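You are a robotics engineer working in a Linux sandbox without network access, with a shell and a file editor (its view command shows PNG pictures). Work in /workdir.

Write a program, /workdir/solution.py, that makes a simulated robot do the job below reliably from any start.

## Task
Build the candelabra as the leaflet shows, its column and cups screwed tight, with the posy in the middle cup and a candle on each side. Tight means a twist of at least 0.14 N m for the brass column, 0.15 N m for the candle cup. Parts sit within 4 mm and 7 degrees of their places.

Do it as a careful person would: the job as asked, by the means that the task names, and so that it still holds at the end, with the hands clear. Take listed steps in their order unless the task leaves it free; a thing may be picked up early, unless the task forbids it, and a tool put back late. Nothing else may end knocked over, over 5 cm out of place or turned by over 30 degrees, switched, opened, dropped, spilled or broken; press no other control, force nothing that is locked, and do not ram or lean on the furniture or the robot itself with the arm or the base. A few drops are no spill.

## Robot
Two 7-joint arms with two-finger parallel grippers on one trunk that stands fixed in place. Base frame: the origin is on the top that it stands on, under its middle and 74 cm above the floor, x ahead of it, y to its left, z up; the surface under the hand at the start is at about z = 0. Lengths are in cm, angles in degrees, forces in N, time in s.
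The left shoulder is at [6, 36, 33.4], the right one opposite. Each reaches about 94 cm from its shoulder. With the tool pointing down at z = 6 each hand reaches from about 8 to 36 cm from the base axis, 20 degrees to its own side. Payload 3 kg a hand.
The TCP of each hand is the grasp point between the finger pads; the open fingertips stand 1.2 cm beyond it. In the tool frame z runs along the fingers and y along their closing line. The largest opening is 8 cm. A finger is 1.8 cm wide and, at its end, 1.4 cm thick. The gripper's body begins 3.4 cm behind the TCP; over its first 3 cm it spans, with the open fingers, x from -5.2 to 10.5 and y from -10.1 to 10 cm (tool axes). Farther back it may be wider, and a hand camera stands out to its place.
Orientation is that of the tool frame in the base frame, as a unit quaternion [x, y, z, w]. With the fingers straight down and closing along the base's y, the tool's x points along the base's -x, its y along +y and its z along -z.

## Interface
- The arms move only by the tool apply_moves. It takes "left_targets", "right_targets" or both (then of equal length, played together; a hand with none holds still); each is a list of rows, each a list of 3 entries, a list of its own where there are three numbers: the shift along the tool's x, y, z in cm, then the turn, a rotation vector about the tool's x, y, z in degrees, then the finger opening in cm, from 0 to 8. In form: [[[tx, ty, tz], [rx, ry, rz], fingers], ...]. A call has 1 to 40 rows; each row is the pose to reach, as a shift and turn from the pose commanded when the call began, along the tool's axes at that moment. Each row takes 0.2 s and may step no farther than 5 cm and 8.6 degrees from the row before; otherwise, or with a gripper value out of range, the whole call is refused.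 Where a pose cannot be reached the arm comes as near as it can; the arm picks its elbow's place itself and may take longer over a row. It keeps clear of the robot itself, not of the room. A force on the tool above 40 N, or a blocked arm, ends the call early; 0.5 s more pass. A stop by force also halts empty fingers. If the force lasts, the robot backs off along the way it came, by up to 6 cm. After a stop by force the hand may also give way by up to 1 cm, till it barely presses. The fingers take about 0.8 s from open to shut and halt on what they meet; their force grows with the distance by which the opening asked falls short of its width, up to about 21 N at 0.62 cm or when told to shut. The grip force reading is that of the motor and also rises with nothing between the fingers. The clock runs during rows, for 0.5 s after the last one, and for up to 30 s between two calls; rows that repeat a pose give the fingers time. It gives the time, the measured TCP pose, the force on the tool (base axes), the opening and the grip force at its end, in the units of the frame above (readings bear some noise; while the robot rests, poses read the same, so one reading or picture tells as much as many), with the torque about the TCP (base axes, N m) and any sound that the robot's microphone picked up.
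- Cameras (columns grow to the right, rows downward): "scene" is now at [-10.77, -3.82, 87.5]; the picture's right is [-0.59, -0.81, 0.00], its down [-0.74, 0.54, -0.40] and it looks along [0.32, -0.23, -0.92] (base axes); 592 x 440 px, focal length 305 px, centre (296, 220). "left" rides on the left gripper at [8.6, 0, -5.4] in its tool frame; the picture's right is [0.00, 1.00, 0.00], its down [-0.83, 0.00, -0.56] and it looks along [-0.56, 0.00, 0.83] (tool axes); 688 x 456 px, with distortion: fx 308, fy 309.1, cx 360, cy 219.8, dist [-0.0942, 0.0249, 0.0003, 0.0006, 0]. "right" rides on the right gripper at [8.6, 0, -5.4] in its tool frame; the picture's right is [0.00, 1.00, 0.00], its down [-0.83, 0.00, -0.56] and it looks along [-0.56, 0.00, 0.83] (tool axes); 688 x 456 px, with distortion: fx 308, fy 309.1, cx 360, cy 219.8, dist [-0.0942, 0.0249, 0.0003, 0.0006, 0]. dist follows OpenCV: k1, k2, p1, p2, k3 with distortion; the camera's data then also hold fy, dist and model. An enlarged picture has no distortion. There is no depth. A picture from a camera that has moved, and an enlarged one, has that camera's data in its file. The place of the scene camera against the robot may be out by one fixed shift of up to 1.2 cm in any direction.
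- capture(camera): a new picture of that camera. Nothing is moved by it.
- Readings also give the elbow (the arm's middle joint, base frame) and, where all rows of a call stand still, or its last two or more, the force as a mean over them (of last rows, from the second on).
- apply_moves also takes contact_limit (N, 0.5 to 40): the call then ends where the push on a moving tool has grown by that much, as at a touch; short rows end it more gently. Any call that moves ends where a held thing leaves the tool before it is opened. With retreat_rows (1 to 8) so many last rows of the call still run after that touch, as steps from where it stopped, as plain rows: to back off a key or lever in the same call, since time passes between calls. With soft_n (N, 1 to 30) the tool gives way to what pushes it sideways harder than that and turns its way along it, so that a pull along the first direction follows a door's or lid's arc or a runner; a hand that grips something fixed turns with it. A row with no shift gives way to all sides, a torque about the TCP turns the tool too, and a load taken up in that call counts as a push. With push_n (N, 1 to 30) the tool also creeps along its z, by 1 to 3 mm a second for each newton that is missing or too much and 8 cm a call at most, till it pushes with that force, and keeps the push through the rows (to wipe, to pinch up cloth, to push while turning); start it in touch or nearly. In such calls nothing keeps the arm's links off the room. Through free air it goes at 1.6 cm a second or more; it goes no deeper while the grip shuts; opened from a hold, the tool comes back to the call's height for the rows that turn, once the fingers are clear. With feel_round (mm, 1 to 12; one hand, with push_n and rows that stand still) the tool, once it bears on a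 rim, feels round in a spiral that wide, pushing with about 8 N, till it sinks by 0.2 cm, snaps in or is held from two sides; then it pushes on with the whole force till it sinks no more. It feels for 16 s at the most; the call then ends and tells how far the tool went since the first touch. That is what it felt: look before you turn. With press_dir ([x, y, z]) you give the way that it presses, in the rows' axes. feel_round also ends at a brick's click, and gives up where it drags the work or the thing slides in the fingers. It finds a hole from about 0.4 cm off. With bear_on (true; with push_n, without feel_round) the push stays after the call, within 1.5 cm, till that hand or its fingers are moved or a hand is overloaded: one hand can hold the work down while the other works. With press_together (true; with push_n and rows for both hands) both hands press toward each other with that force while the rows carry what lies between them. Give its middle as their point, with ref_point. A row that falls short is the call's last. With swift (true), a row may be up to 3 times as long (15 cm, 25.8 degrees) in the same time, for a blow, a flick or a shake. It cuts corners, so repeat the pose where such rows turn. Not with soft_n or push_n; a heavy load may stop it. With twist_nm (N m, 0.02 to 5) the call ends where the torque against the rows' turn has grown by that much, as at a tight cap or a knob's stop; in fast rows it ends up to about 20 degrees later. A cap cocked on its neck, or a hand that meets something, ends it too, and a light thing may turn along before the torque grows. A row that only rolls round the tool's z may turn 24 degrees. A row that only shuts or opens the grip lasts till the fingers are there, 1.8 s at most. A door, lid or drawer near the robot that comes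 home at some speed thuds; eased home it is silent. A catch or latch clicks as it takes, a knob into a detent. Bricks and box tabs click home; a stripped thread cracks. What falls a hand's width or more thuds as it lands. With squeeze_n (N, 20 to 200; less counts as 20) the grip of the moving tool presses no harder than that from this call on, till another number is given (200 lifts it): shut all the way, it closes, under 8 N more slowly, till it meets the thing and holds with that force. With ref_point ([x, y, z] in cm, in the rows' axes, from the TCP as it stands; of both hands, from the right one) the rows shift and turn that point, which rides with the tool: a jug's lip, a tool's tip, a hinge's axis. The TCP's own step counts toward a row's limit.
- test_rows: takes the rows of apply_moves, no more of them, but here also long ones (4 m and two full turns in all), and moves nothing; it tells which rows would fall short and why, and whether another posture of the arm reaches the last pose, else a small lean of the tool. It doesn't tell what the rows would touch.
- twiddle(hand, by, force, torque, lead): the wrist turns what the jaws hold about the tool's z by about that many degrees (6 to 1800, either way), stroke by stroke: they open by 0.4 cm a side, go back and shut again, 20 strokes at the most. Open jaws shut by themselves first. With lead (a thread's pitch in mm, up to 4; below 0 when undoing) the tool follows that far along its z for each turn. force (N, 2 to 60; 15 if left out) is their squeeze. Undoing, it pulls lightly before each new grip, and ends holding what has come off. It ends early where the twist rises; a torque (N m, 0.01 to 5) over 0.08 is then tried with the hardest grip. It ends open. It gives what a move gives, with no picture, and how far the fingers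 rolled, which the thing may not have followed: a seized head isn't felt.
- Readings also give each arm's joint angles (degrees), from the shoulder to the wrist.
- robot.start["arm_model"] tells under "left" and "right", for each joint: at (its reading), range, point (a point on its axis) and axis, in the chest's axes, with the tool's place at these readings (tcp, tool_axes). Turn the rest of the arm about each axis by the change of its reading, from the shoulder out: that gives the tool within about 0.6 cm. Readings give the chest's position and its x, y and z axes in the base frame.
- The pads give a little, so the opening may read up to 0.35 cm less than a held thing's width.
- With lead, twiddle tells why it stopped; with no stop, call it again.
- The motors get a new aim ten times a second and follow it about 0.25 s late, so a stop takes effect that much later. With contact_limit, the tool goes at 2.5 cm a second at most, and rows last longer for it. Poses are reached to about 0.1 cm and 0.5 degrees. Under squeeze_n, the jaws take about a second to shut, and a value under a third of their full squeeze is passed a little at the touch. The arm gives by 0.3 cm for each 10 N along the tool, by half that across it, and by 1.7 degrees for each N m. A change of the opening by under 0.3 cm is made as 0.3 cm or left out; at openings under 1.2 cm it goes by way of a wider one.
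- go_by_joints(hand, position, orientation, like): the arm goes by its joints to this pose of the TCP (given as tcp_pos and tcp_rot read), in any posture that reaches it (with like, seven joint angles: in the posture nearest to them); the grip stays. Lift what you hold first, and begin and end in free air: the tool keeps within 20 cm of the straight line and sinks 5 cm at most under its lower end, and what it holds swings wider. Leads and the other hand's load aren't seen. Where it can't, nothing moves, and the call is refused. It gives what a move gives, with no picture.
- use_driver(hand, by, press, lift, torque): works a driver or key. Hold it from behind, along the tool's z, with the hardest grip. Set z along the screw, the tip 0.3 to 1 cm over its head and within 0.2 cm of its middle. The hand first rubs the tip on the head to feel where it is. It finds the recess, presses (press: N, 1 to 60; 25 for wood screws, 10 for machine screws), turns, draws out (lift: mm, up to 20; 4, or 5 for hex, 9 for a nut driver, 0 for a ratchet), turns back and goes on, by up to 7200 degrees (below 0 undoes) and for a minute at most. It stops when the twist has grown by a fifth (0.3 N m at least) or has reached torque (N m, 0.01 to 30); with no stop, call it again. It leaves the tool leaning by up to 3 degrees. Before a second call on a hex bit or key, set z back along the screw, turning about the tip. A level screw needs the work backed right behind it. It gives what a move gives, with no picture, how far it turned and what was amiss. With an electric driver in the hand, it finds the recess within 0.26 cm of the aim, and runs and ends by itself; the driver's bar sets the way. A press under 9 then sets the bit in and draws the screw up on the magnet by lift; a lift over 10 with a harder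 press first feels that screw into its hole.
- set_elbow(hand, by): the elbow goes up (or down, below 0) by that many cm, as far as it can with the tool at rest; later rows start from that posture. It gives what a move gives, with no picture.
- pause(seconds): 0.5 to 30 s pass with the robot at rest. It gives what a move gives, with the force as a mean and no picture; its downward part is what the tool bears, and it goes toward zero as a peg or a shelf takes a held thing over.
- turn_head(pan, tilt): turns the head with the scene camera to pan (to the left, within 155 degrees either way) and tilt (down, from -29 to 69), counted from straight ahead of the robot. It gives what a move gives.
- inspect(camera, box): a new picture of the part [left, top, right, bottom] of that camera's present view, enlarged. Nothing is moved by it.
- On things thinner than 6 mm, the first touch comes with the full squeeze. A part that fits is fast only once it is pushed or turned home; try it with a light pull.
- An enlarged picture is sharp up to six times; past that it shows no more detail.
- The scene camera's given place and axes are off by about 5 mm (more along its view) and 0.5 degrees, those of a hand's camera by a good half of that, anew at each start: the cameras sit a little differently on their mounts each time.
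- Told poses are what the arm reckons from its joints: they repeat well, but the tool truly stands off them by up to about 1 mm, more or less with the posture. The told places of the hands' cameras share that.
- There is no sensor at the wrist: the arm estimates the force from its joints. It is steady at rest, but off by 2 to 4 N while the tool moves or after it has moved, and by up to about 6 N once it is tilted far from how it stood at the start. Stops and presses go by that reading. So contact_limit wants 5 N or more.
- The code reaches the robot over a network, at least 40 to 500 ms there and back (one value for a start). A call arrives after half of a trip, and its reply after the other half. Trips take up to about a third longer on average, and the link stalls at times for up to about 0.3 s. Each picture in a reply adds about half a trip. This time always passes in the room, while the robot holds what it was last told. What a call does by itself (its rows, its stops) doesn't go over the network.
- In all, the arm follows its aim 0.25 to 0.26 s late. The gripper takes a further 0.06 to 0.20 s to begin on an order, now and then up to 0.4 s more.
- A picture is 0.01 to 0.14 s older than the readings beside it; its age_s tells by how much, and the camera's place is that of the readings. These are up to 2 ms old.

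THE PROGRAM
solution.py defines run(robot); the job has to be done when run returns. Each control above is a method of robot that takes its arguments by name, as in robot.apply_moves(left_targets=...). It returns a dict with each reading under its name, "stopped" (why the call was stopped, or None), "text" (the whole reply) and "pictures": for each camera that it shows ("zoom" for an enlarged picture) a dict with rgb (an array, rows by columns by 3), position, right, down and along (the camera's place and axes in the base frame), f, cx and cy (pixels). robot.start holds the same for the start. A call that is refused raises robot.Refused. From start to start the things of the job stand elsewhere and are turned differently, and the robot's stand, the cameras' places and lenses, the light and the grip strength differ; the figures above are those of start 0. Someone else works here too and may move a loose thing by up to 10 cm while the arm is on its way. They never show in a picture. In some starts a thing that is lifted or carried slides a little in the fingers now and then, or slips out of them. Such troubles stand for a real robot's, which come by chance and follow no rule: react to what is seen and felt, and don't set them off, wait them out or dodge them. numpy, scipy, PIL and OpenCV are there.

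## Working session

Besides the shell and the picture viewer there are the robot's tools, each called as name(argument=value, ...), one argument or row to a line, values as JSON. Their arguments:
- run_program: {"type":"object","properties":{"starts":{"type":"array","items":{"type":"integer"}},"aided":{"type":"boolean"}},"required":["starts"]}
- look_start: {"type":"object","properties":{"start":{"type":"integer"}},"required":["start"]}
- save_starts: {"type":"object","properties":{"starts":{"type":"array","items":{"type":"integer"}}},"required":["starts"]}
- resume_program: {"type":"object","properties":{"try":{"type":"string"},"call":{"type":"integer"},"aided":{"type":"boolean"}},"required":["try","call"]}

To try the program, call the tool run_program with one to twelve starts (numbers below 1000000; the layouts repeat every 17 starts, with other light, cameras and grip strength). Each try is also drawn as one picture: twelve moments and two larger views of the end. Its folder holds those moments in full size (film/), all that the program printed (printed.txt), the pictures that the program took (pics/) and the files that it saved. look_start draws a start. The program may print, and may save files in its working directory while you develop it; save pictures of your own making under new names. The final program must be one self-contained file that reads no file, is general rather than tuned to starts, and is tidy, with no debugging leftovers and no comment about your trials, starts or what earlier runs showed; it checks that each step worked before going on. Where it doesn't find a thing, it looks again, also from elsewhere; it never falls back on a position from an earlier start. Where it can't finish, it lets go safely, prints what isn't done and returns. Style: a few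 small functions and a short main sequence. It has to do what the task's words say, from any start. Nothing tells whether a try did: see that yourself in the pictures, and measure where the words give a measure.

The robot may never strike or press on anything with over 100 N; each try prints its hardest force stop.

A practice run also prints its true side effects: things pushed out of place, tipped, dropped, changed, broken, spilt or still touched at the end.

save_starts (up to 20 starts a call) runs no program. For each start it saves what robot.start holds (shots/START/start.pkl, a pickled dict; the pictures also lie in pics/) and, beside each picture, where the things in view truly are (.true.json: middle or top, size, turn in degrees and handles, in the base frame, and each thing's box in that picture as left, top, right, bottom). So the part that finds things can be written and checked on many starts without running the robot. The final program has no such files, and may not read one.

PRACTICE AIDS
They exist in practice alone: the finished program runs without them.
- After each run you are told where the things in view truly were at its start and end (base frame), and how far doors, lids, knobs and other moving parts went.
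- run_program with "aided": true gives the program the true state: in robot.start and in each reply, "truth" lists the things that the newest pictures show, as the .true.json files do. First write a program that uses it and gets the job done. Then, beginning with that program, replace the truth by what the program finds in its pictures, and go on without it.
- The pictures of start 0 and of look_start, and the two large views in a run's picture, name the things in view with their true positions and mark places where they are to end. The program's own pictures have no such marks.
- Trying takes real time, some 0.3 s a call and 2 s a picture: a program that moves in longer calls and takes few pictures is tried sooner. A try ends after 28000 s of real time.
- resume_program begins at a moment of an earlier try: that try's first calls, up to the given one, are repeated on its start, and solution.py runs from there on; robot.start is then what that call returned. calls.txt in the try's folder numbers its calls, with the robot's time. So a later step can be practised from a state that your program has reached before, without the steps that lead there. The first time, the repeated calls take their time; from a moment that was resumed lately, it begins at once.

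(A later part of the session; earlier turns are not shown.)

```bash
cd /workdir && cat src/k_work.py src/z_main.py
```

```text
# ---------------------------------------------------------------- handling the parts

SUPPORTS = {COLUMN: FOOT, BRANCH: COLUMN, DISH: SEAT_TOP, CUP: DISH, CANDLE: CUP, POSY: CUP}
TIPS = {COLUMN: BOSS, CUP: STUD}  # what a screwed part is aimed at
RUNS = {COLUMN: 0.53, CUP: 0.4}  # how far their threads run
TURNS = {COLUMN: 1335, CUP: 1350}  # how many degrees they run freely after the first stroke
NIP = 20
PRESSES = {COLUMN: 0.35, CUP: 0.03}  # pressed down, the foot holds still against the column's twist


def around(thing, margin):
    return np.vstack([thing.cloud + margin, thing.cloud - margin])


def play_of(thing, wider):
    """How far a part of the candelabra may be out: the branch is loose in the column, and so is all that it bears."""
    return [0.3 * wider] * 2 + ([0.3, 2, 2, 0] if thing.middle[2] > LEVELS[BRANCH] else [0.15, 0.3, 0.3, 0])


def sight(arm, thing):
    """The pose of a part of the candelabra from a close picture, or else from a wider one."""
    for wider in (1, 2.5):
        picture = arm.picture(around(thing, 1.2 * wider))
        pose, quality = search(thing.shape, thing.pose, [picture], play_of(thing, wider))
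        share = colour_share(Thing(thing.shape, pose), [picture])
        trace('sight', thing.shape, thing.pose, pose, quality, share, [picture])
        if quality > 0.35 and share > 0.4:
            return pose
    raise Failed(f'the {thing.shape.name} is not in its place')


def track(arm, part):
    """The pose of a part between the open fingers; a poor fit leaves it as it was."""
    picture = arm.picture(around(part, 1.2))
    pose, quality = refine(part.shape, part.pose, [picture], play_of(part, 1))
    trace('sight', part.shape, part.pose, pose, quality, 0, [picture])
    return pose if quality > 0.45 else part.pose


def travel(scene, arm, q):
    """Bring the arm to the posture, once the other one has made room; it may have to make room for that first."""
    obstacles, spot = scene.obstacles(), arm.chain.frames(q)[2][:3, 3]
    try:
        rest(arm.other, obstacles, spot)
    except Failed:
        rest(arm, obstacles)
        rest(arm.other, obstacles, spot)
    go(arm, q, obstacles)


def ease_to(arm, pose):
    """Go gently to the pose; tells whether the tool got there. As the force is only estimated, it tries twice."""
    for _ in range(2):
        arm.line(pose, pace=0.5, contact_limit=9)
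        if arm.is_at(pose, 0.3):
            return True
        trace('eased', between(arm.measured, pose), arm.reading('wrist_force'), arm.rig.now['stopped'])
    return False


def other_fits(thing, picture):
    """Fits for a thing that does not rest as it seemed to from afar: it may lean, and a small one may lie any way."""
    shape = thing.shape
    pose, quality = slanted(thing, [picture], 120)
    yield pose, quality - 0.08
    for rest in shape.rests if shape in (DISH, CUP) else ():
        for heading in HEADINGS if rest[0] % 180 else [0]:
            start = shift(*thing.middle[:2]) @ turn('z', heading) @ shape.rested(*rest)
            yield refine(shape, start, [picture], [0.3, 0.3, 0.06, 0, 0, 6])


def look_again(arm, thing, least_quality=0.35):
    """The pose of a loose thing, from close by. It may stand on another level, or lie the other way round."""
    picture, dip = arm.picture(around(thing, 1.5)), 1.5 * (thing.shape is POSY)
    levels = [0.0] + [z for z in (-0.8, 0.8) if thing.shape in (DISH, CUP) and thing.cloud[:, 2].min() + z > -0.3]
    fits = [search(thing.shape, shift(z=z) @ pose, [picture], [0.3, 0.3, 0.06, dip, dip, 3])
            for z in levels for pose in either_way(thing)]
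    if thing.shape is not POSY and max(quality for _, quality in fits) < 0.7:
        fits += [fit for fit in other_fits(thing, picture) if fit[1] > 0.68]
    pose, quality = max(fits, key=lambda fit: fit[1] + 0.05 * (fit is fits[0]))
    share = colour_share(Thing(thing.shape, pose), [picture])
    trace('look', thing.shape, thing.pose, pose, quality, share, [picture])
    if quality > least_quality and share > 0.5:
        return pose
    if thing.shape is POSY and colour_share(Thing(BLOOMS, thing.pose), [picture]) > 0.7:
        return thing.pose
    raise Failed(f'the {thing.shape.name} is not where it was seen')


def take(scene, move):
    """Take the move's thing; tells whether it lay near enough to where the plan had it."""
    arm, thing, plan = move.arm, move.thing, move.take
    travel(scene, arm, plan.joints[2])
    arm.grip(plan.opening)
    before, thing.close = thing.pose, False
    thing.pose, thing.close = look_again(arm, thing), True
    poses = thing.pose @ inv(before) @ plan.poses
    if norm(between(plan.poses[0], poses[0])[3:]) > 15 or Space(arm, scene.obstacles()).hand_ease(poses).min() < 0:
        return False
    arm.line(poses[2])
    if ease_to(arm, poses[0]):
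        arm.grip(0, squeeze_n=200)
    trace('gap', arm.gap, move.grip.width)
    if not -0.8 < arm.gap - move.grip.width < 0.5:
        arm.grip(plan.opening)
        arm.line(poses[2])
        raise Failed(f'the {thing.shape.name} could not be gripped')
    arm.load, scene.held = Thing(thing.shape, inv(move.grip.pose)), move
    scene.loose.remove(thing)
    if arm.line(poses[3], pace=0.7):
        raise Failed(f'the {thing.shape.name} could not be lifted')
    return True


def shove(scene, move):
    """Push the move's thing along the top."""
    arm, thing, plan = move.arm, move.thing, move.take
    travel(scene, arm, plan.joints[3])
    before, thing.pose = thing.middle, look_again(arm, thing, 0.0)
    end, start, _, above = shift(*thing.middle - before) @ plan.poses
    arm.grip(0)
    if ease_to(arm, start):
        arm.line(end, pace=0.25, contact_limit=10)
        thing.pose = move.outcome.pose
        arm.line(start, pace=1.0)
    arm.line(above)
    arm.grip(4)
    scene.misses = ()


def fit_load(load, tool, picture):
    """The load's pose in the tool frame. The farther it seems to have slid, the better that has to show."""
    def fitted(start):
        pose, quality = refine(load.shape, tool @ start, [picture], [0.25, 0.02, 0.25, 0.5, 3, 0.5], tool)
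        slid = norm(Thing(load.shape, inv(tool) @ pose).middle - load.middle)
        return quality - 0.03 * slid, quality > 0.4 + 0.2 * min(slid, 1.2), inv(tool) @ pose

    slides = [0, -0.8, -1.6, -2.4, 0.8] if load.shape in (COLUMN, CANDLE, POSY) else [0]
    fits = [fitted(load.pose @ shift(z=slide)) for slide in slides]
    if load.shape is not POSY and max(fit[0] for fit in fits) < 0.62:
        x, z, tilt = lattice([-0.6, 0, 0.6], [-0.5, 0, 0.5, 1.0], [-14, -7, 0, 7, 14]).T
        fits += map(fitted, shift(x, 0, z) @ turn('y', tilt) @ load.pose)
    merit, plain, pose = max(fits, key=lambda fit: fit[0] + 0.05 * (fit is fits[0]))
    trace('load', load.shape, tool @ load.pose, tool @ pose, merit, plain, [picture])
    return pose if plain else load.pose


def see_load(arm):
    """Measure how the load sits in the fingers."""
    held = Thing(arm.load.shape, arm.pose @ arm.load.pose)
    sunk = held.cloud - 2.4 * UP * (held.shape in (COLUMN, CANDLE, POSY))
    picture = arm.picture(np.vstack([around(held, 1.0), sunk]))
    picture.covered[:] = 0
    if arm.gap < 0.8:
        raise Failed(f'the {held.shape.name} was lost')
    arm.load.pose = fit_load(arm.load, arm.pose, picture)


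def best_view(scene, arm, pose, thing):
    """The tool's pose, near the given one, from which the thing shows best past the fingers and their load."""
    steps = lattice(np.arange(-8, 9, 4.0), np.arange(-8, 9, 4.0))
    poses, space = shift(*steps.T) @ pose, Space(arm, scene.obstacles(), margin=0.3)
    q, miss = arm.chain.follow(np.tile(arm.joints, (len(poses), 1)), poses)
    view = arm.view(arm.lens, pose)
    top = thing.cloud[thing.cloud[:, 2] > thing.cloud[:, 2].max() - 2]
    shown = view.shows(view.project(top - np.insert(steps, 2, 0, axis=1)[:, None]), 25).mean(1)
    halfway = space.hand_ease(shift(*steps.T / 2) @ pose)
    free = (np.minimum(space.ease(q), halfway) >= 1) & (miss < 0.1) | (norm(steps) == 0)
    return poses[np.argmax(np.where(free, shown.clip(0, 0.7) - 0.02 * norm(steps), -1))]


def hover(arm, place):
    """The tool's pose that has the load over the place."""
    return shift(z=RISE + ENTRIES[arm.load.shape]) @ place @ inv(arm.load.pose)


def find_place(scene, move):
    """Look, with the part in hand, at what it goes on; gives the pose that the part is to have there."""
    arm, (shape, x) = move.arm, move.step
    place = move.leave.poses[0] @ inv(move.grip.pose)
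    if shape is FOOT:
        return place
    support = scene.place((SUPPORTS[shape], x))
    for wider in (1, 2.5, 1):
        pictures = []
        for roll in sorted({ROLLS.get(shape, 0), -ROLLS.get(shape, 0)}):
            arm.line(best_view(scene, arm, hover(arm, place @ turn('z', roll)), support))
            pictures.append(arm.picture(around(support, 1.4 * wider)))
        pose, quality = search(support.shape, support.pose, pictures, play_of(support, wider))
        trace('support', support.shape, support.pose, pose, quality, 0, pictures)
        if quality > 0.58 and wider == 1:
            break
        if quality > 0.45 and wider > 1:
            support.pose = pose
    if quality < 0.42:
        raise Failed(f'the {support.shape.name} is not where it was seen')
    if shape in TIPS:
        before = pose  # DEV
        pose, quality = refine(TIPS[shape], pose, pictures, [0.07, 0.07, 0.04, 0, 0, 0], reach=0.25)
        trace('tip', (pose - before)[:3, 3], quality)
    top = (pose @ shift(z=TIPS.get(shape, support.shape).height))[:3, 3]
    scene.note(x, top)
    return shift(*top - ENTRIES[shape] * UP - place[:3, 3]) @ place


def lower(arm, place, entry, level):
    """Lower the load to a little under the level above its place; gives how far short of the level it stopped."""
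    goal = shift(z=level) @ place @ inv(arm.load.pose)
    clear = entry - level + 0.5
    arm.line(shift(z=max(clear, arm.pose[2, 3] - goal[2, 3] - 1)) @ goal, pace=1.5)
    arm.line(shift(z=clear) @ goal, pace=1.0)
    for _ in range(2):
        arm.line(shift(z=-0.15 if level else -0.3 - 0.2 * entry) @ goal, pace=0.1, contact_limit=6)
        short = arm.measured[2, 3] - goal[2, 3]
        trace('lowered', short, arm.reading('wrist_force'), arm.rig.now['stopped'])
        if short < 0.1:
            break
    return short


def feel_in(arm, place):
    """Feel round for the hole and push the load home; gives how high above the place it ends."""
    arm.play([np.zeros(6)] * 2, push_n=9, feel_round=4, press_dir=(-arm.aim[2, :3]).tolist())
    trace('felt', (arm.measured @ arm.load.pose - place)[:3, 3], arm.rig.now['stopped'])
    return (arm.measured @ arm.load.pose - place)[2, 3]


def slip_on(arm, place):
    """Put the load over its stud or into its socket; tells whether it went home."""
    entry = ENTRIES[arm.load.shape]
    short = lower(arm, place, entry, 0.0)
    if short > 0.35 and entry >= PEG:
        short = feel_in(arm, place)
    return short < 0.35


def start_thread(arm, place):
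    """Set the load on its stud with a first stroke; tells whether the stud is in it."""
    shape, shares = arm.load.shape, np.linspace(0, 1, 13)[1:]
    run, roll = RUNS[shape], ROLLS[shape]
    if lower(arm, place @ turn('z', roll), ENTRIES[shape], run) > 0.6:
        return False
    arm.through([shift(z=-0.06 * t) @ about(place, -2 * roll * t) @ arm.aim for t in shares])
    seat = shift(z=LEVELS[shape] - LEVELS[SUPPORTS[shape]])
    try:
        home = sight(arm, Thing(SUPPORTS[shape], place @ inv(seat))) @ seat
    except Failed:
        home = place
    offset = (inv(home) @ arm.pose @ arm.load.pose)[:3, 3]
    trace('on stud', offset, (arm.pose @ arm.load.pose - place)[:3, 3])
    if offset[2] < (run + ENTRIES[shape]) / 2 + 0.03 and norm(offset[:2]) < 0.35:
        return True
    arm.through([about(place, 2 * roll * t) @ arm.aim for t in shares])
    return False


def stroke(arm, grip, part, degrees, **options):
    """Grip the part, turn it clockwise and let go; gives how far it turned and the twist that it took."""
    start = part.pose @ grip.pose
    back = between(arm.aim, start)
    roll = back * [0, 0, 0, 0, 0, 1]
    arm.play([*np.linspace(0, roll, 2 + int(abs(back[5]) / 23.5))[1:], (roll + back) / 2, back])
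    arm.grip(0, squeeze_n=28)
    if arm.gap < grip.width - 0.8:
        raise Failed(f'the {part.shape.name} has come off')
    shares = (0.1, 0.3, 0.55, 0.8, 0.95, 1)
    arm.play([(0, 0, PRESSES[part.shape] * min(5 * t, 1), 0, 0, degrees * t) for t in shares], **options)
    turned, wound = between(start, arm.measured)[5], arm.reading('ft_torque')[2]
    force = arm.reading('wrist_force')  # DEV
    arm.grip(grip.width + 0.8)
    trace('stroke', round(turned, 1), 'twist', wound - arm.reading('ft_torque')[2], 'F', force - arm.reading('wrist_force'),
          part.pose[:3, 3], round(part.tilt, 1), 'spring', between(start, arm.measured)[5] - turned, 'abs', wound)
    return turned, wound - arm.reading('ft_torque')[2]


def screw(scene, arm, grip, part):
    """Run the part down in long strokes and nip it up in short ones; tells whether it got tight.

    The squeeze is such that the fingers slip at a twist somewhat over the one asked. Single readings of the twist are
    noisy, so they are summed. In the nips the fingers close across the branch, which keeps it from swinging away.
    """
    roll, run, total, felt = ROLLS[part.shape], TURNS[part.shape], 0.0, 0.0
    across = (bearing((inv(part.pose) @ scene.site)[:3, 0]) + roll + 90) % 180 - 90 - roll
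    nip = turn('z', np.clip(across + NIP / 2, NIP - 2 * roll, 0))
    for _ in range(42):
        if run - total < NIP or felt > 0.12:
            turned, twist = stroke(arm, grip, Thing(part.shape, part.pose @ nip), NIP)
        else:
            turned, twist = stroke(arm, grip, part, min(2 * roll, run - total))
        total, felt = total + turned, max(felt + twist - 0.07, 0)
        if felt > 0.4 and total > 0.8 * run:
            return True
        part.pose = track(arm, part)
    return False


def release(scene, arm, opening):
    arm.grip(opening)
    arm.load = scene.held = None


def let_go(scene, arm, opening):
    """Open the fingers and draw them back."""
    release(scene, arm, opening)
    arm.line(arm.aim @ shift(z=-HOVER), pace=1.5)


def put_down(scene, move):
    """Put the load on the bare top."""
    arm, shape = move.arm, move.thing.shape
    travel(scene, arm, move.leave.joints[3])
    see_load(arm)
    if lower(arm, shift(z=-BY_TOUCH) @ move.leave.poses[0] @ inv(move.grip.pose), 0.0, 0.0) > 0.8:
        arm.line(move.leave.poses[3])
        raise Failed(f'the {shape.name} could not be put down')
    let_go(scene, arm, move.leave.opening)
    scene.loose.append(move.outcome)


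def steady(scene, arm, cup, plan):
    """Put the fingers loosely round an outer cup, so that the branch can't turn."""
    travel(scene, arm, plan.joints[2])
    arm.grip(plan.opening)
    seen = Thing(CUP, sight(arm, Thing(SCONCE, cup.pose))).middle
    poses = shift(*seen - cup.middle) @ plan.poses
    scene.note(carry(inv(scene.site), seen[None])[0, 0], seen)
    arm.line(poses[2])
    if not ease_to(arm, poses[0]):
        arm.line(poses[2])
        raise Failed('the branch could not be steadied')
    arm.grip(3.15)


def turn_branch(scene, degrees):
    """Give the branch another heading. Once it is in the column, it is led round by an outer cup."""
    trace('turn', degrees)
    if (BRANCH, MIDDLE) in scene.built:
        arm, cup, plan = lead(scene, degrees)
        steady(scene, arm, cup, plan)
        stop = arm.through([about(scene.site, share * degrees) @ arm.aim for share in np.linspace(0, 1, 25)[1:]], contact_limit=12)
        let_go(scene, arm, plan.opening)
        if stop:
            raise Failed('the branch could not be turned')
    scene.site = turned(scene, degrees).site


def set_on(scene, move):
    """Bring the load to its place; gives the place. After two misses it aims a little to each side."""
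    arm, shape = move.arm, move.step[0]
    see_load(arm)
    for aside in [(0, 0), (0, 0), (0.2, 0), (-0.2, 0), (0, 0.2), (0, -0.2)]:
        place = find_place(scene, move)
        place = shift(*carry(turn('z', bearing(arm.aim[:, 1]) - 90), np.r_[aside, 0][None])[0]) @ place
        see_load(arm)
        if (start_thread if shape in RUNS else slip_on)(arm, place):
            return place
        arm.line(shift(z=ENTRIES[shape] + 1) @ arm.aim, pace=0.5)
        arm.line(hover(arm, place))
    raise Failed(f'the {shape.name} does not go into its place')


def fit(scene, move):
    """Make the load a part of the candelabra."""
    arm, step = move.arm, move.step
    if move.leave.steadying:
        steady(scene, arm.other, *move.leave.steadying)
        go(arm, move.leave.joints[3], scene.obstacles())
    else:
        travel(scene, arm, move.leave.joints[3])
    part = Thing(step[0], set_on(scene, move))
    if part.shape in RUNS:
        release(scene, arm, move.grip.width + 0.8)
        part.pose = shift(z=RUNS[part.shape] / 2) @ part.pose @ turn('z', ROLLS[part.shape])
        part.pose = track(arm, part)
        scene.slack += (step,)
    scene.built = [*scene.built, step]
    if part.shape in RUNS and screw(scene, arm, move.grip, part):
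        scene.slack = scene.slack[:-1]
    let_go(scene, arm, move.leave.opening)
    seen = sight(arm, part)
    if part.shape not in (CANDLE, POSY):
        scene.note(step[1], seen[:3, 3])
    if move.leave.steadying:
        rest(arm, scene.obstacles())
        let_go(scene, arm.other, move.leave.opening)


def carry_out(scene, move):
    trace('move', move)
    if not move.grip:
        shove(scene, move)
    elif scene.held or take(scene, move):
        (fit if move.step else put_down)(scene, move)


# ---------------------------------------------------------------- the job

MOST_SETBACKS = 9


def wake(scene):
    """Raise the hands, calibrate their cameras and bring the arms to rest."""
    for arm in scene.rig.arms:
        arm.line(shift(z=max(42 - arm.aim[2, 3], 0)) @ arm.aim)
        arm.calibrate()
    for arm in sorted(scene.rig.arms, key=lambda arm: arm.side * arm.aim[1, 3]):
        rest(arm, UNSEEN)


def withdraw(scene):
    """Forget a load that is no longer in the fingers, and bring both arms to rest."""
    for arm in sorted(scene.rig.arms, key=lambda arm: arm.aim[2, 3]):
        if arm.load:
            arm.grip(0)
        if arm.load and arm.gap < 0.8:
            arm.load = scene.held = None
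        if not arm.load:
            arm.grip(max(arm.gap, 4))
        if scene.clutter is not None:
            rest(arm, scene.obstacles())


def take_stock(scene, setbacks):
    """Look over the top. A bare foot is sited anew if it has moved, or if the column has failed to go on it twice."""
    before = scene.site
    withdraw(scene)
    survey(scene, 50 - 3 * (setbacks % 3))
    shaky = bool(scene.held) and [miss.step for miss in scene.misses[-2:]] == [(COLUMN, MIDDLE)] * 2
    if len(scene.built) == 1 and (shaky or norm(before[:3, 3] - scene.site[:3, 3]) > 2):
        scene.loose, scene.built = [*scene.loose, scene.place(STEPS[0])], []
    if not scene.built and not (scene.held and scene.held.thing.shape is FOOT):
        choose_site(scene, shaky)


def build(scene):
    """Plan and make one move after another; after each setback and at the end, look over the top anew.

    Where the moves get no nearer to the next step, the branch may have to point another way.
    """
    setbacks, idle, known = 0, 0, False
    for _ in range(45):
        move, built = None, len(scene.built)
        try:
            if not known or not scene.due:
                take_stock(scene, setbacks)
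            if not scene.due:
                return
            known = True
            checkpoint(scene)  # DEV
            force_turn(scene)  # DEV
            if idle > 1 and len(scene.built) > 1 and not scene.held:
                idle, degrees = -1, better_turn(scene)
                if degrees:
                    turn_branch(scene, degrees)
            move = next_move(scene)
            carry_out(scene, move)
        except (Failed, ValueError) as why:
            print('Setback:', why)
            trace_error(why)  # DEV
            setbacks, known = setbacks + 1, False
            scene.misses += (move,) if move else ()
        scene.misses, idle = ((), 0) if len(scene.built) > built else (scene.misses, idle + 1)
        if setbacks > MOST_SETBACKS:
            return


def empty_hands(scene):
    """Put down what is still in a hand."""
    if scene.held and scene.held.arm.gap > 0.8:
        carry_out(scene, lay_aside(scene))


def report(scene):
    faults = [f'a {shape.name} is not in place' for shape, _ in scene.due]
    faults += [f'a {shape.name} was not felt to get tight' for shape, _ in scene.slack]
    print('Not done: ' + '; '.join(faults) if faults else 'The candelabra is built.')


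def run(robot):
    scene = Scene(Rig(robot))
    for phase in (wake, build, empty_hands, withdraw):
        try:
            phase(scene)
        except Failed as why:
            print('Setback:', why)
    report(scene)
```

```bash
cd /workdir && ./build && cat dev/hooks.py && cat dev/mock.py && cat dev/dry.py && cat /tmp/t1.py
```

```text
# development hooks; pasted after the sources in dev/core.py
import pickle as _pk, time as _time
np.set_printoptions(precision=2,suppress=True,linewidth=170)
MOST_SETBACKS=6
def trace_error(why):
    import traceback
    if not isinstance(why,Failed): print(traceback.format_exc())
import builtins as _b,os as _os
def print(*w,**k):
    if __name__=='core': return _b.print(*w,**k)
    with open('trace.txt','a') as f: _b.print(*w,file=f)
    if w and str(w[0]).startswith(('Setback','Not done','The ')): _b.print(' '.join(map(str,w))[:90])
_S=dict(t=0,n=0,rig=None,truth=None,cp=0)
def log_call(control,arguments,reply):
    _S['t']=reply.get('t',_S['t']); _S['n']+=1
    if __name__!='core':
        with open('calls.pkl','ab') as f: _pk.dump((control,{k:v for k,v in arguments.items() if 'targets' not in k},{k:v for k,v in reply.items() if k not in('pictures','truth','text')}),f)
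    if reply.get('truth') is not None and control in('capture','inspect'): _S['truth']=reply['truth']
    for l in reply['text'].split('\n'):
        if 'sound' in l or 'heard' in l or 'short' in l: print('      >>',control,l[:200])
_N={'foot':'candelabra foot','branch':'candelabra branch','seat':'candelabra branch','dish':'drip dish','candle':'short dinner candle','posy':'taped posy','column':'brass column','cup':'candle cup'}
def _draw(pic,shape,pose):
    im=pic.rgb[...,::-1].astype(np.uint8).copy(); im[pic.covered>0]=im[pic.covered>0]*.6
    p,n=edges_of(shape,pose,pic)
    for u in pic.project(p): cv2.circle(im,tuple(int(v) for v in u*16),20,(255,0,255),-1,cv2.LINE_AA,4)
    return im
def _g(g): return 'lean %.0f z%.1f'%(np.degrees(np.arctan2(g.pose[2,0],-g.pose[2,2])),g.pads[2,3])
def trace(*w):
    head='[%5.0f]'%_S['t']
    if len(w)==7 and isinstance(w[1],Shape):
        tag,shape,before,pose,q,extra,pics=w
        th=Thing(shape,pose); d=th.middle-Thing(shape,before).middle
        tr=[np.array(t['centre']) for t in _S['truth'] or [] if t['name']==_N.get(shape.name) and shape.name!='seat']
        e=min((th.middle-c for c in tr),key=norm) if tr else None
        name='f%04d_%s_%s.jpg'%(_S['t'],tag,shape.name)
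        quiet=tag=='sight' and q>.5 and _S.get('last')=='stroke'
        if tag=='sight' and _S.get('last')=='stroke' and tr:
            t=min((t for t in _S['truth'] if t['name']==_N[shape.name]),key=lambda t:norm(th.middle-t['centre'])); print(head,'  yaw',t['yaw'],t['centre'],t['tilt'],'err',e)
        if quiet: return
        cv2.imwrite(name,np.hstack([_draw(p,shape,pose) for p in pics]))
        print(head,' ',tag,shape.name,th.middle,'moved',d,'%.1fdeg'%angle(before[:3,2],pose[:3,2]),'q %.2f x %.2f'%(q,extra),'' if e is None else 'err %s'%e)
    elif w[0]=='move':
        _S['last']='move'; m=w[1]; print(head,'MOVE',m.thing.shape.name,m.thing.middle.round(1),m.arm.name,_g(m.grip) if m.grip else 'SHOVE','->',m.step[1] if m.step else '' if not m.grip else ('station',m.leave.poses[0][:3,3].round(1)),'cost %.1f'%m.cost,'cpu %.0f'%_time.process_time())
    else: _S['last']=w[0]; print(head,' ',*[round(float(x),2) if isinstance(x,float) else x for x in w])
_SH={s.name:s for s in KIT+STANDS}
def checkpoint(scene):
    if scene.clutter is None or scene.held: return
    f=lambda L:[(t.shape.name,t.pose) for t in L]
    _pk.dump(dict(t=_S['t'],clutter=scene.clutter,stands=f(scene.stands),loose=f(scene.loose),built=[STEPS.index(s) for s in scene.built],site=scene.site,
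        arms=[(a.mount,a.cast,a.aim,a.opening,{k:v for k,v in a.lens.items()}) for a in scene.rig.arms]),open('state_%07.1f.pkl'%_S['t'],'wb'))
def restored(robot,path):
    d=_pk.load(open(path,'rb')); robot.start.setdefault('pictures',{})
    for n,a in zip(('left','right'),d['arms']): robot.start['pictures'].setdefault(n,a[4])
    rig=Rig(robot)
    for a,s in zip(rig.arms,d['arms']): a.mount,a.cast,a.aim,a.opening,a.lens=s
    f=lambda L:[Thing(_SH[n],p) for n,p in L]
    return Scene(rig,d['clutter'],f(d['stands']),f(d['loose']),[STEPS[i] for i in d['built']],d['site'])
def dump_survey(pictures):
    _pk.dump([dict(rgb=cv2.imencode('.png',p.rgb.astype(np.uint8))[1],covered=np.packbits(p.covered>0),pose=p.pose,f=p.focal,c=p.middle,dist=p.dist,
        cast=(np.log(cv2.GaussianBlur(p.rgb,(0,0),.6)[0,0]+6)@[1,-1,0]-p.red[0,0],np.log(cv2.GaussianBlur(p.rgb,(0,0),.6)[0,0]+6)@[0,1,-1]-p.yellow[0,0])) for p in pictures],open('survey_%04d.pkl'%_S['t'],'wb'))
def load_survey(path):
    out=[]
    for d in _pk.load(open(path,'rb')):
        p=Picture(dict(rgb=cv2.imdecode(d['rgb'],1),f=d['f'][0],fy=d['f'][1],cx=d['c'][0],cy=d['c'][1],dist=d['dist']),d['pose'],d['cast'])
        p.covered=np.unpackbits(d['covered'])[:p.covered.size].reshape(p.covered.shape); out.append(p)
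    return out
_trace=trace
def trace(*w):
    _trace(*[x.split(';')[0].replace('stopped in ','').replace('the force on the tool changed by as much as was asked','touch')[:140] if isinstance(x,str) else x for x in w])
Shape.__repr__=lambda s:s.name

def force_turn(scene):
    "exercise the turn in some starts"
    if __name__=='core' or _S.get('turned') or scene.held or len(scene.built)!=9: return
    _S['turned']=True
    if int(1e4*abs(scene.site[0,3]))%3: return
    for d in (30,-30):
        if lead(scene,d): turn_branch(scene,d); return
from svs import *
import time,sys
def scene_for(k):
    class R: start=pickle.load(open(f'/workdir/shots/{k}/start.pkl','rb'))
    rig=Rig(R); th,C=scene_of(k)
    for a in rig.arms: rig.now[a.name+'_joint angles']=rest_posture(a,np.zeros(2))*a.chain.sign
    return Scene(rig,C,[t for t in th if t.shape in STANDS],[t for t in th if t.shape not in STANDS],[],None)
def gname(g): 
    return '(lean %.0f z%.1f)'%(np.degrees(np.arctan2(g.pose[2,0],-g.pose[2,2])),g.pose[2,3])
import json,glob
from PIL import Image
from core import _draw as overlay
def pic_of(run,n,i):
    "picture n of a run, taken by arm i, with the calibrated mount"
    d=pickle.load(open(sorted(glob.glob(f'/workdir/runs/{run}/state_*'))[0],'rb')); f=glob.glob(f'/workdir/runs/{run}/pics/{n:03d}_*.json')[0]
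    j=json.load(open(f)); j['rgb']=np.array(Image.open(f[:-4]+'png'))[...,:3]
    C=np.eye(4); C[:3,:3]=np.array([j['right'],j['down'],j['along']]).T; C[:3,3]=j['position']
    return Picture(j,C@inv(MOUNT)@d['arms'][i][0],d['arms'][i][1])
def state_of(run,t):
    f=min(glob.glob(f'/workdir/runs/{run}/state_*'),key=lambda f:abs(float(f.split('state_')[1][:-4])-t))
    k=int(run.split('start')[1])%17
    class R: start=pickle.load(open(f'/workdir/shots/{k}/start.pkl','rb'))
    sc=restored(R,f)
    for a in sc.rig.arms: sc.rig.now[a.name+'_joint angles']=rest_posture(a,np.zeros(2))*a.chain.sign
    return sc
def crop(im,u,r,s):
    x,y=map(int,u); return cv2.resize(im[max(y-r,0):y+r,max(x-r,0):x+r],(2*r*s,2*r*s),interpolation=cv2.INTER_CUBIC)
"kinematic rehearsal of the whole program on stored layouts: ./py dev/dry.py k... [-v]"
from mock import *
import core,collections
V='-v' in sys.argv
class Fake:
    class Refused(Exception): pass
    def __init__(s,sc): s.sc=sc; s.start=sc.rig.robot.start; s.t=0; s.n=collections.Counter(); s.worst=(9,); s.want=0; s.notes=[]
    def put(s,a,q,**k):
        T=a.chain.frames(q)[2]; s.n['calls']+=1
        return {a.name+'_joint angles':q*a.chain.sign,a.name+'_tcp_pos':T[:3,3],a.name+'_tcp_rot':Rotation.from_matrix(T[:3,:3]).as_quat(),'stopped':None,'text':'','t':s.t,**k}
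    def watch(s,a,Q,what):
        sp=Space(a,s.sc.obstacles()); T=a.chain.frames(Q)[2]; k=slice(20,44) if what=='line' else slice(0,None)
        room=min(sp.room(carry(T,sp.balls[k,:3]),sp.balls[k,3]).min(),sp.room(a.chain.balls(Q)[:,6:],Chain.RADII[6:]).min())
        sp.room=lambda m,r:np.full(m.shape[:-1],50.); sp.balls,sp.need=sp.balls[:44],sp.need[:44]; body=sp.ease(Q).min()*1.2
        if room<-.1 or body<.4:
            import traceback; fs=[f.name for f in traceback.extract_stack()]; f=[n for n in fs if n not in('line','play','call','apply_moves','watch','through','grip','go_by_joints','swing')][-1]
            M=np.concatenate([carry(T,sp.balls[20:,:3]),a.chain.balls(Q)],1); d=sp.tree.query(M)[0]-np.r_[sp.balls[20:,3],Chain.RADII]; i=np.unravel_index(d.argmin(),d.shape)
            if not any(n.startswith('%s %s '%(s.label,f)) for n in s.notes): s.notes.append('%s %s %s room %.1f body %.1f ball %d at %s'%(s.label,f,a.name[0],room,body,i[1]+20,sp.tree.data[sp.tree.query(M[i])[1]].round()))
    def go_by_joints(s,hand,position,orientation,like):
        a=s.sc.rig.arms[hand=='right']; q=np.array(like)*a.chain.sign; s.watch(a,np.linspace(a.joints,q,8),'swing'); s.t+=1.2+abs(q-a.joints).max()/50; s.n['swings']+=1
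        return s.put(a,q)
    def apply_moves(s,left_targets=None,right_targets=None,**o):
        a=s.sc.rig.arms[left_targets is None]; q=a.joints; Q=[]; rows=left_targets or right_targets; last=np.zeros(6)
        assert len(rows)<=40
        for r in rows:
            x=np.r_[r[0],r[1]]; d=between(nudge(last),nudge(x)); last=x
            assert norm(d[:3])<=5 and (norm(d[3:])<=8.6 or norm(d[3:5])<.01 and abs(d[5])<=24),(d,s.label)
            q,m=a.chain.follow(q[None],(a.aim@nudge(x))[None]); q=q[0]; Q.append(q)
        if m[0]>.3: s.notes.append('%s miss %.1f'%(s.label,m[0]))
        s.t+=.6+.2*len(rows); s.watch(a,np.array(Q),'line')
        return s.put(a,q,**{a.name+'_finger_gap':rows[-1][2] or s.want})
core.trace=lambda *w:print("     ",*w,round(time.process_time()),flush=True) if V and w[0] in('site','   rehearsal:','astray') else None
core.sight=core.look_again=lambda arm,thing:thing.pose
core.see_load=lambda arm:None
core.search=core.refine=lambda shape,pose,*a,**k:(pose,1.)
core.Arm.picture=lambda *a,**k:None
_stroke=core.stroke; _route=Space.route
def stroke(arm,grip,part,deg): _stroke(arm,grip,part,deg); return deg*(1 if deg==NIP else 5),.3*(deg==NIP)
core.stroke=stroke; core.checkpoint=lambda s:None
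def rehearsal(k,sc=None):
    sc=sc or scene_for(k); R=sc.rig.robot=Fake(sc); t0=time.process_time(); out=[]; R.label=''
    def route(self,a,b,*k):
        t=time.process_time(); r=_route(self,a,b,*k); t=time.process_time()-t
        if t>2.5 or r is None and self.margin<.5: R.notes.append('%s route m%.1f %s %.0fs'%(R.label,self.margin,r and len(r),t))
        return r
    Space.route=route
    for a in sc.rig.arms: sc.rig.now.update(R.put(a,a.joints)); a.aim=a.measured
    try:
        if sc.site is None: choose_site(sc)
        out.append('site %s %.0f (%.0fs):'%(sc.site[:2,3].round(),bearing(sc.site[:,0]),time.process_time()-t0))
        for _ in range(30):
            if not sc.due: break
            m=next_move(sc); R.want=m.grip.width if m.grip else 0; R.label=m.thing.shape.name
            out.append('SHOVE' if not m.grip else '%s%s%s%s'%(m.thing.shape.name[:3],m.arm.name[0].upper(),gname(m.grip).split()[1],'' if m.step else '*')+'!'*(m.grip.back==.65))
            carry_out(sc,m)
        R.label='end'; core.withdraw(sc)
    except Failed as why: out.append('FAILED: %s'%why)
    print(k,*out,'| t %.0f swings %d cpu %.0f'%(R.t,R.n['swings'],time.process_time()-t0),flush=True)
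    if R.notes: print('     ','; '.join(list(dict.fromkeys(R.notes))[:7]),flush=True)
if __name__=='__main__':
    for k in [int(x) for x in sys.argv[1:] if x!='-v']: rehearsal(k)
from dry import *
run,t=sys.argv[1],float(sys.argv[2])
sc=state_of(run,t); t0=time.time()
d=better_turn(sc); print('turn',d,round(time.time()-t0))
R=sc.rig.robot=Fake(sc); R.label='turn'
for a in sc.rig.arms: sc.rig.now.update(R.put(a,a.joints)); a.aim=a.measured
if d: turn_branch(sc,d)
print(R.notes)
rehearsal(0,sc)
```

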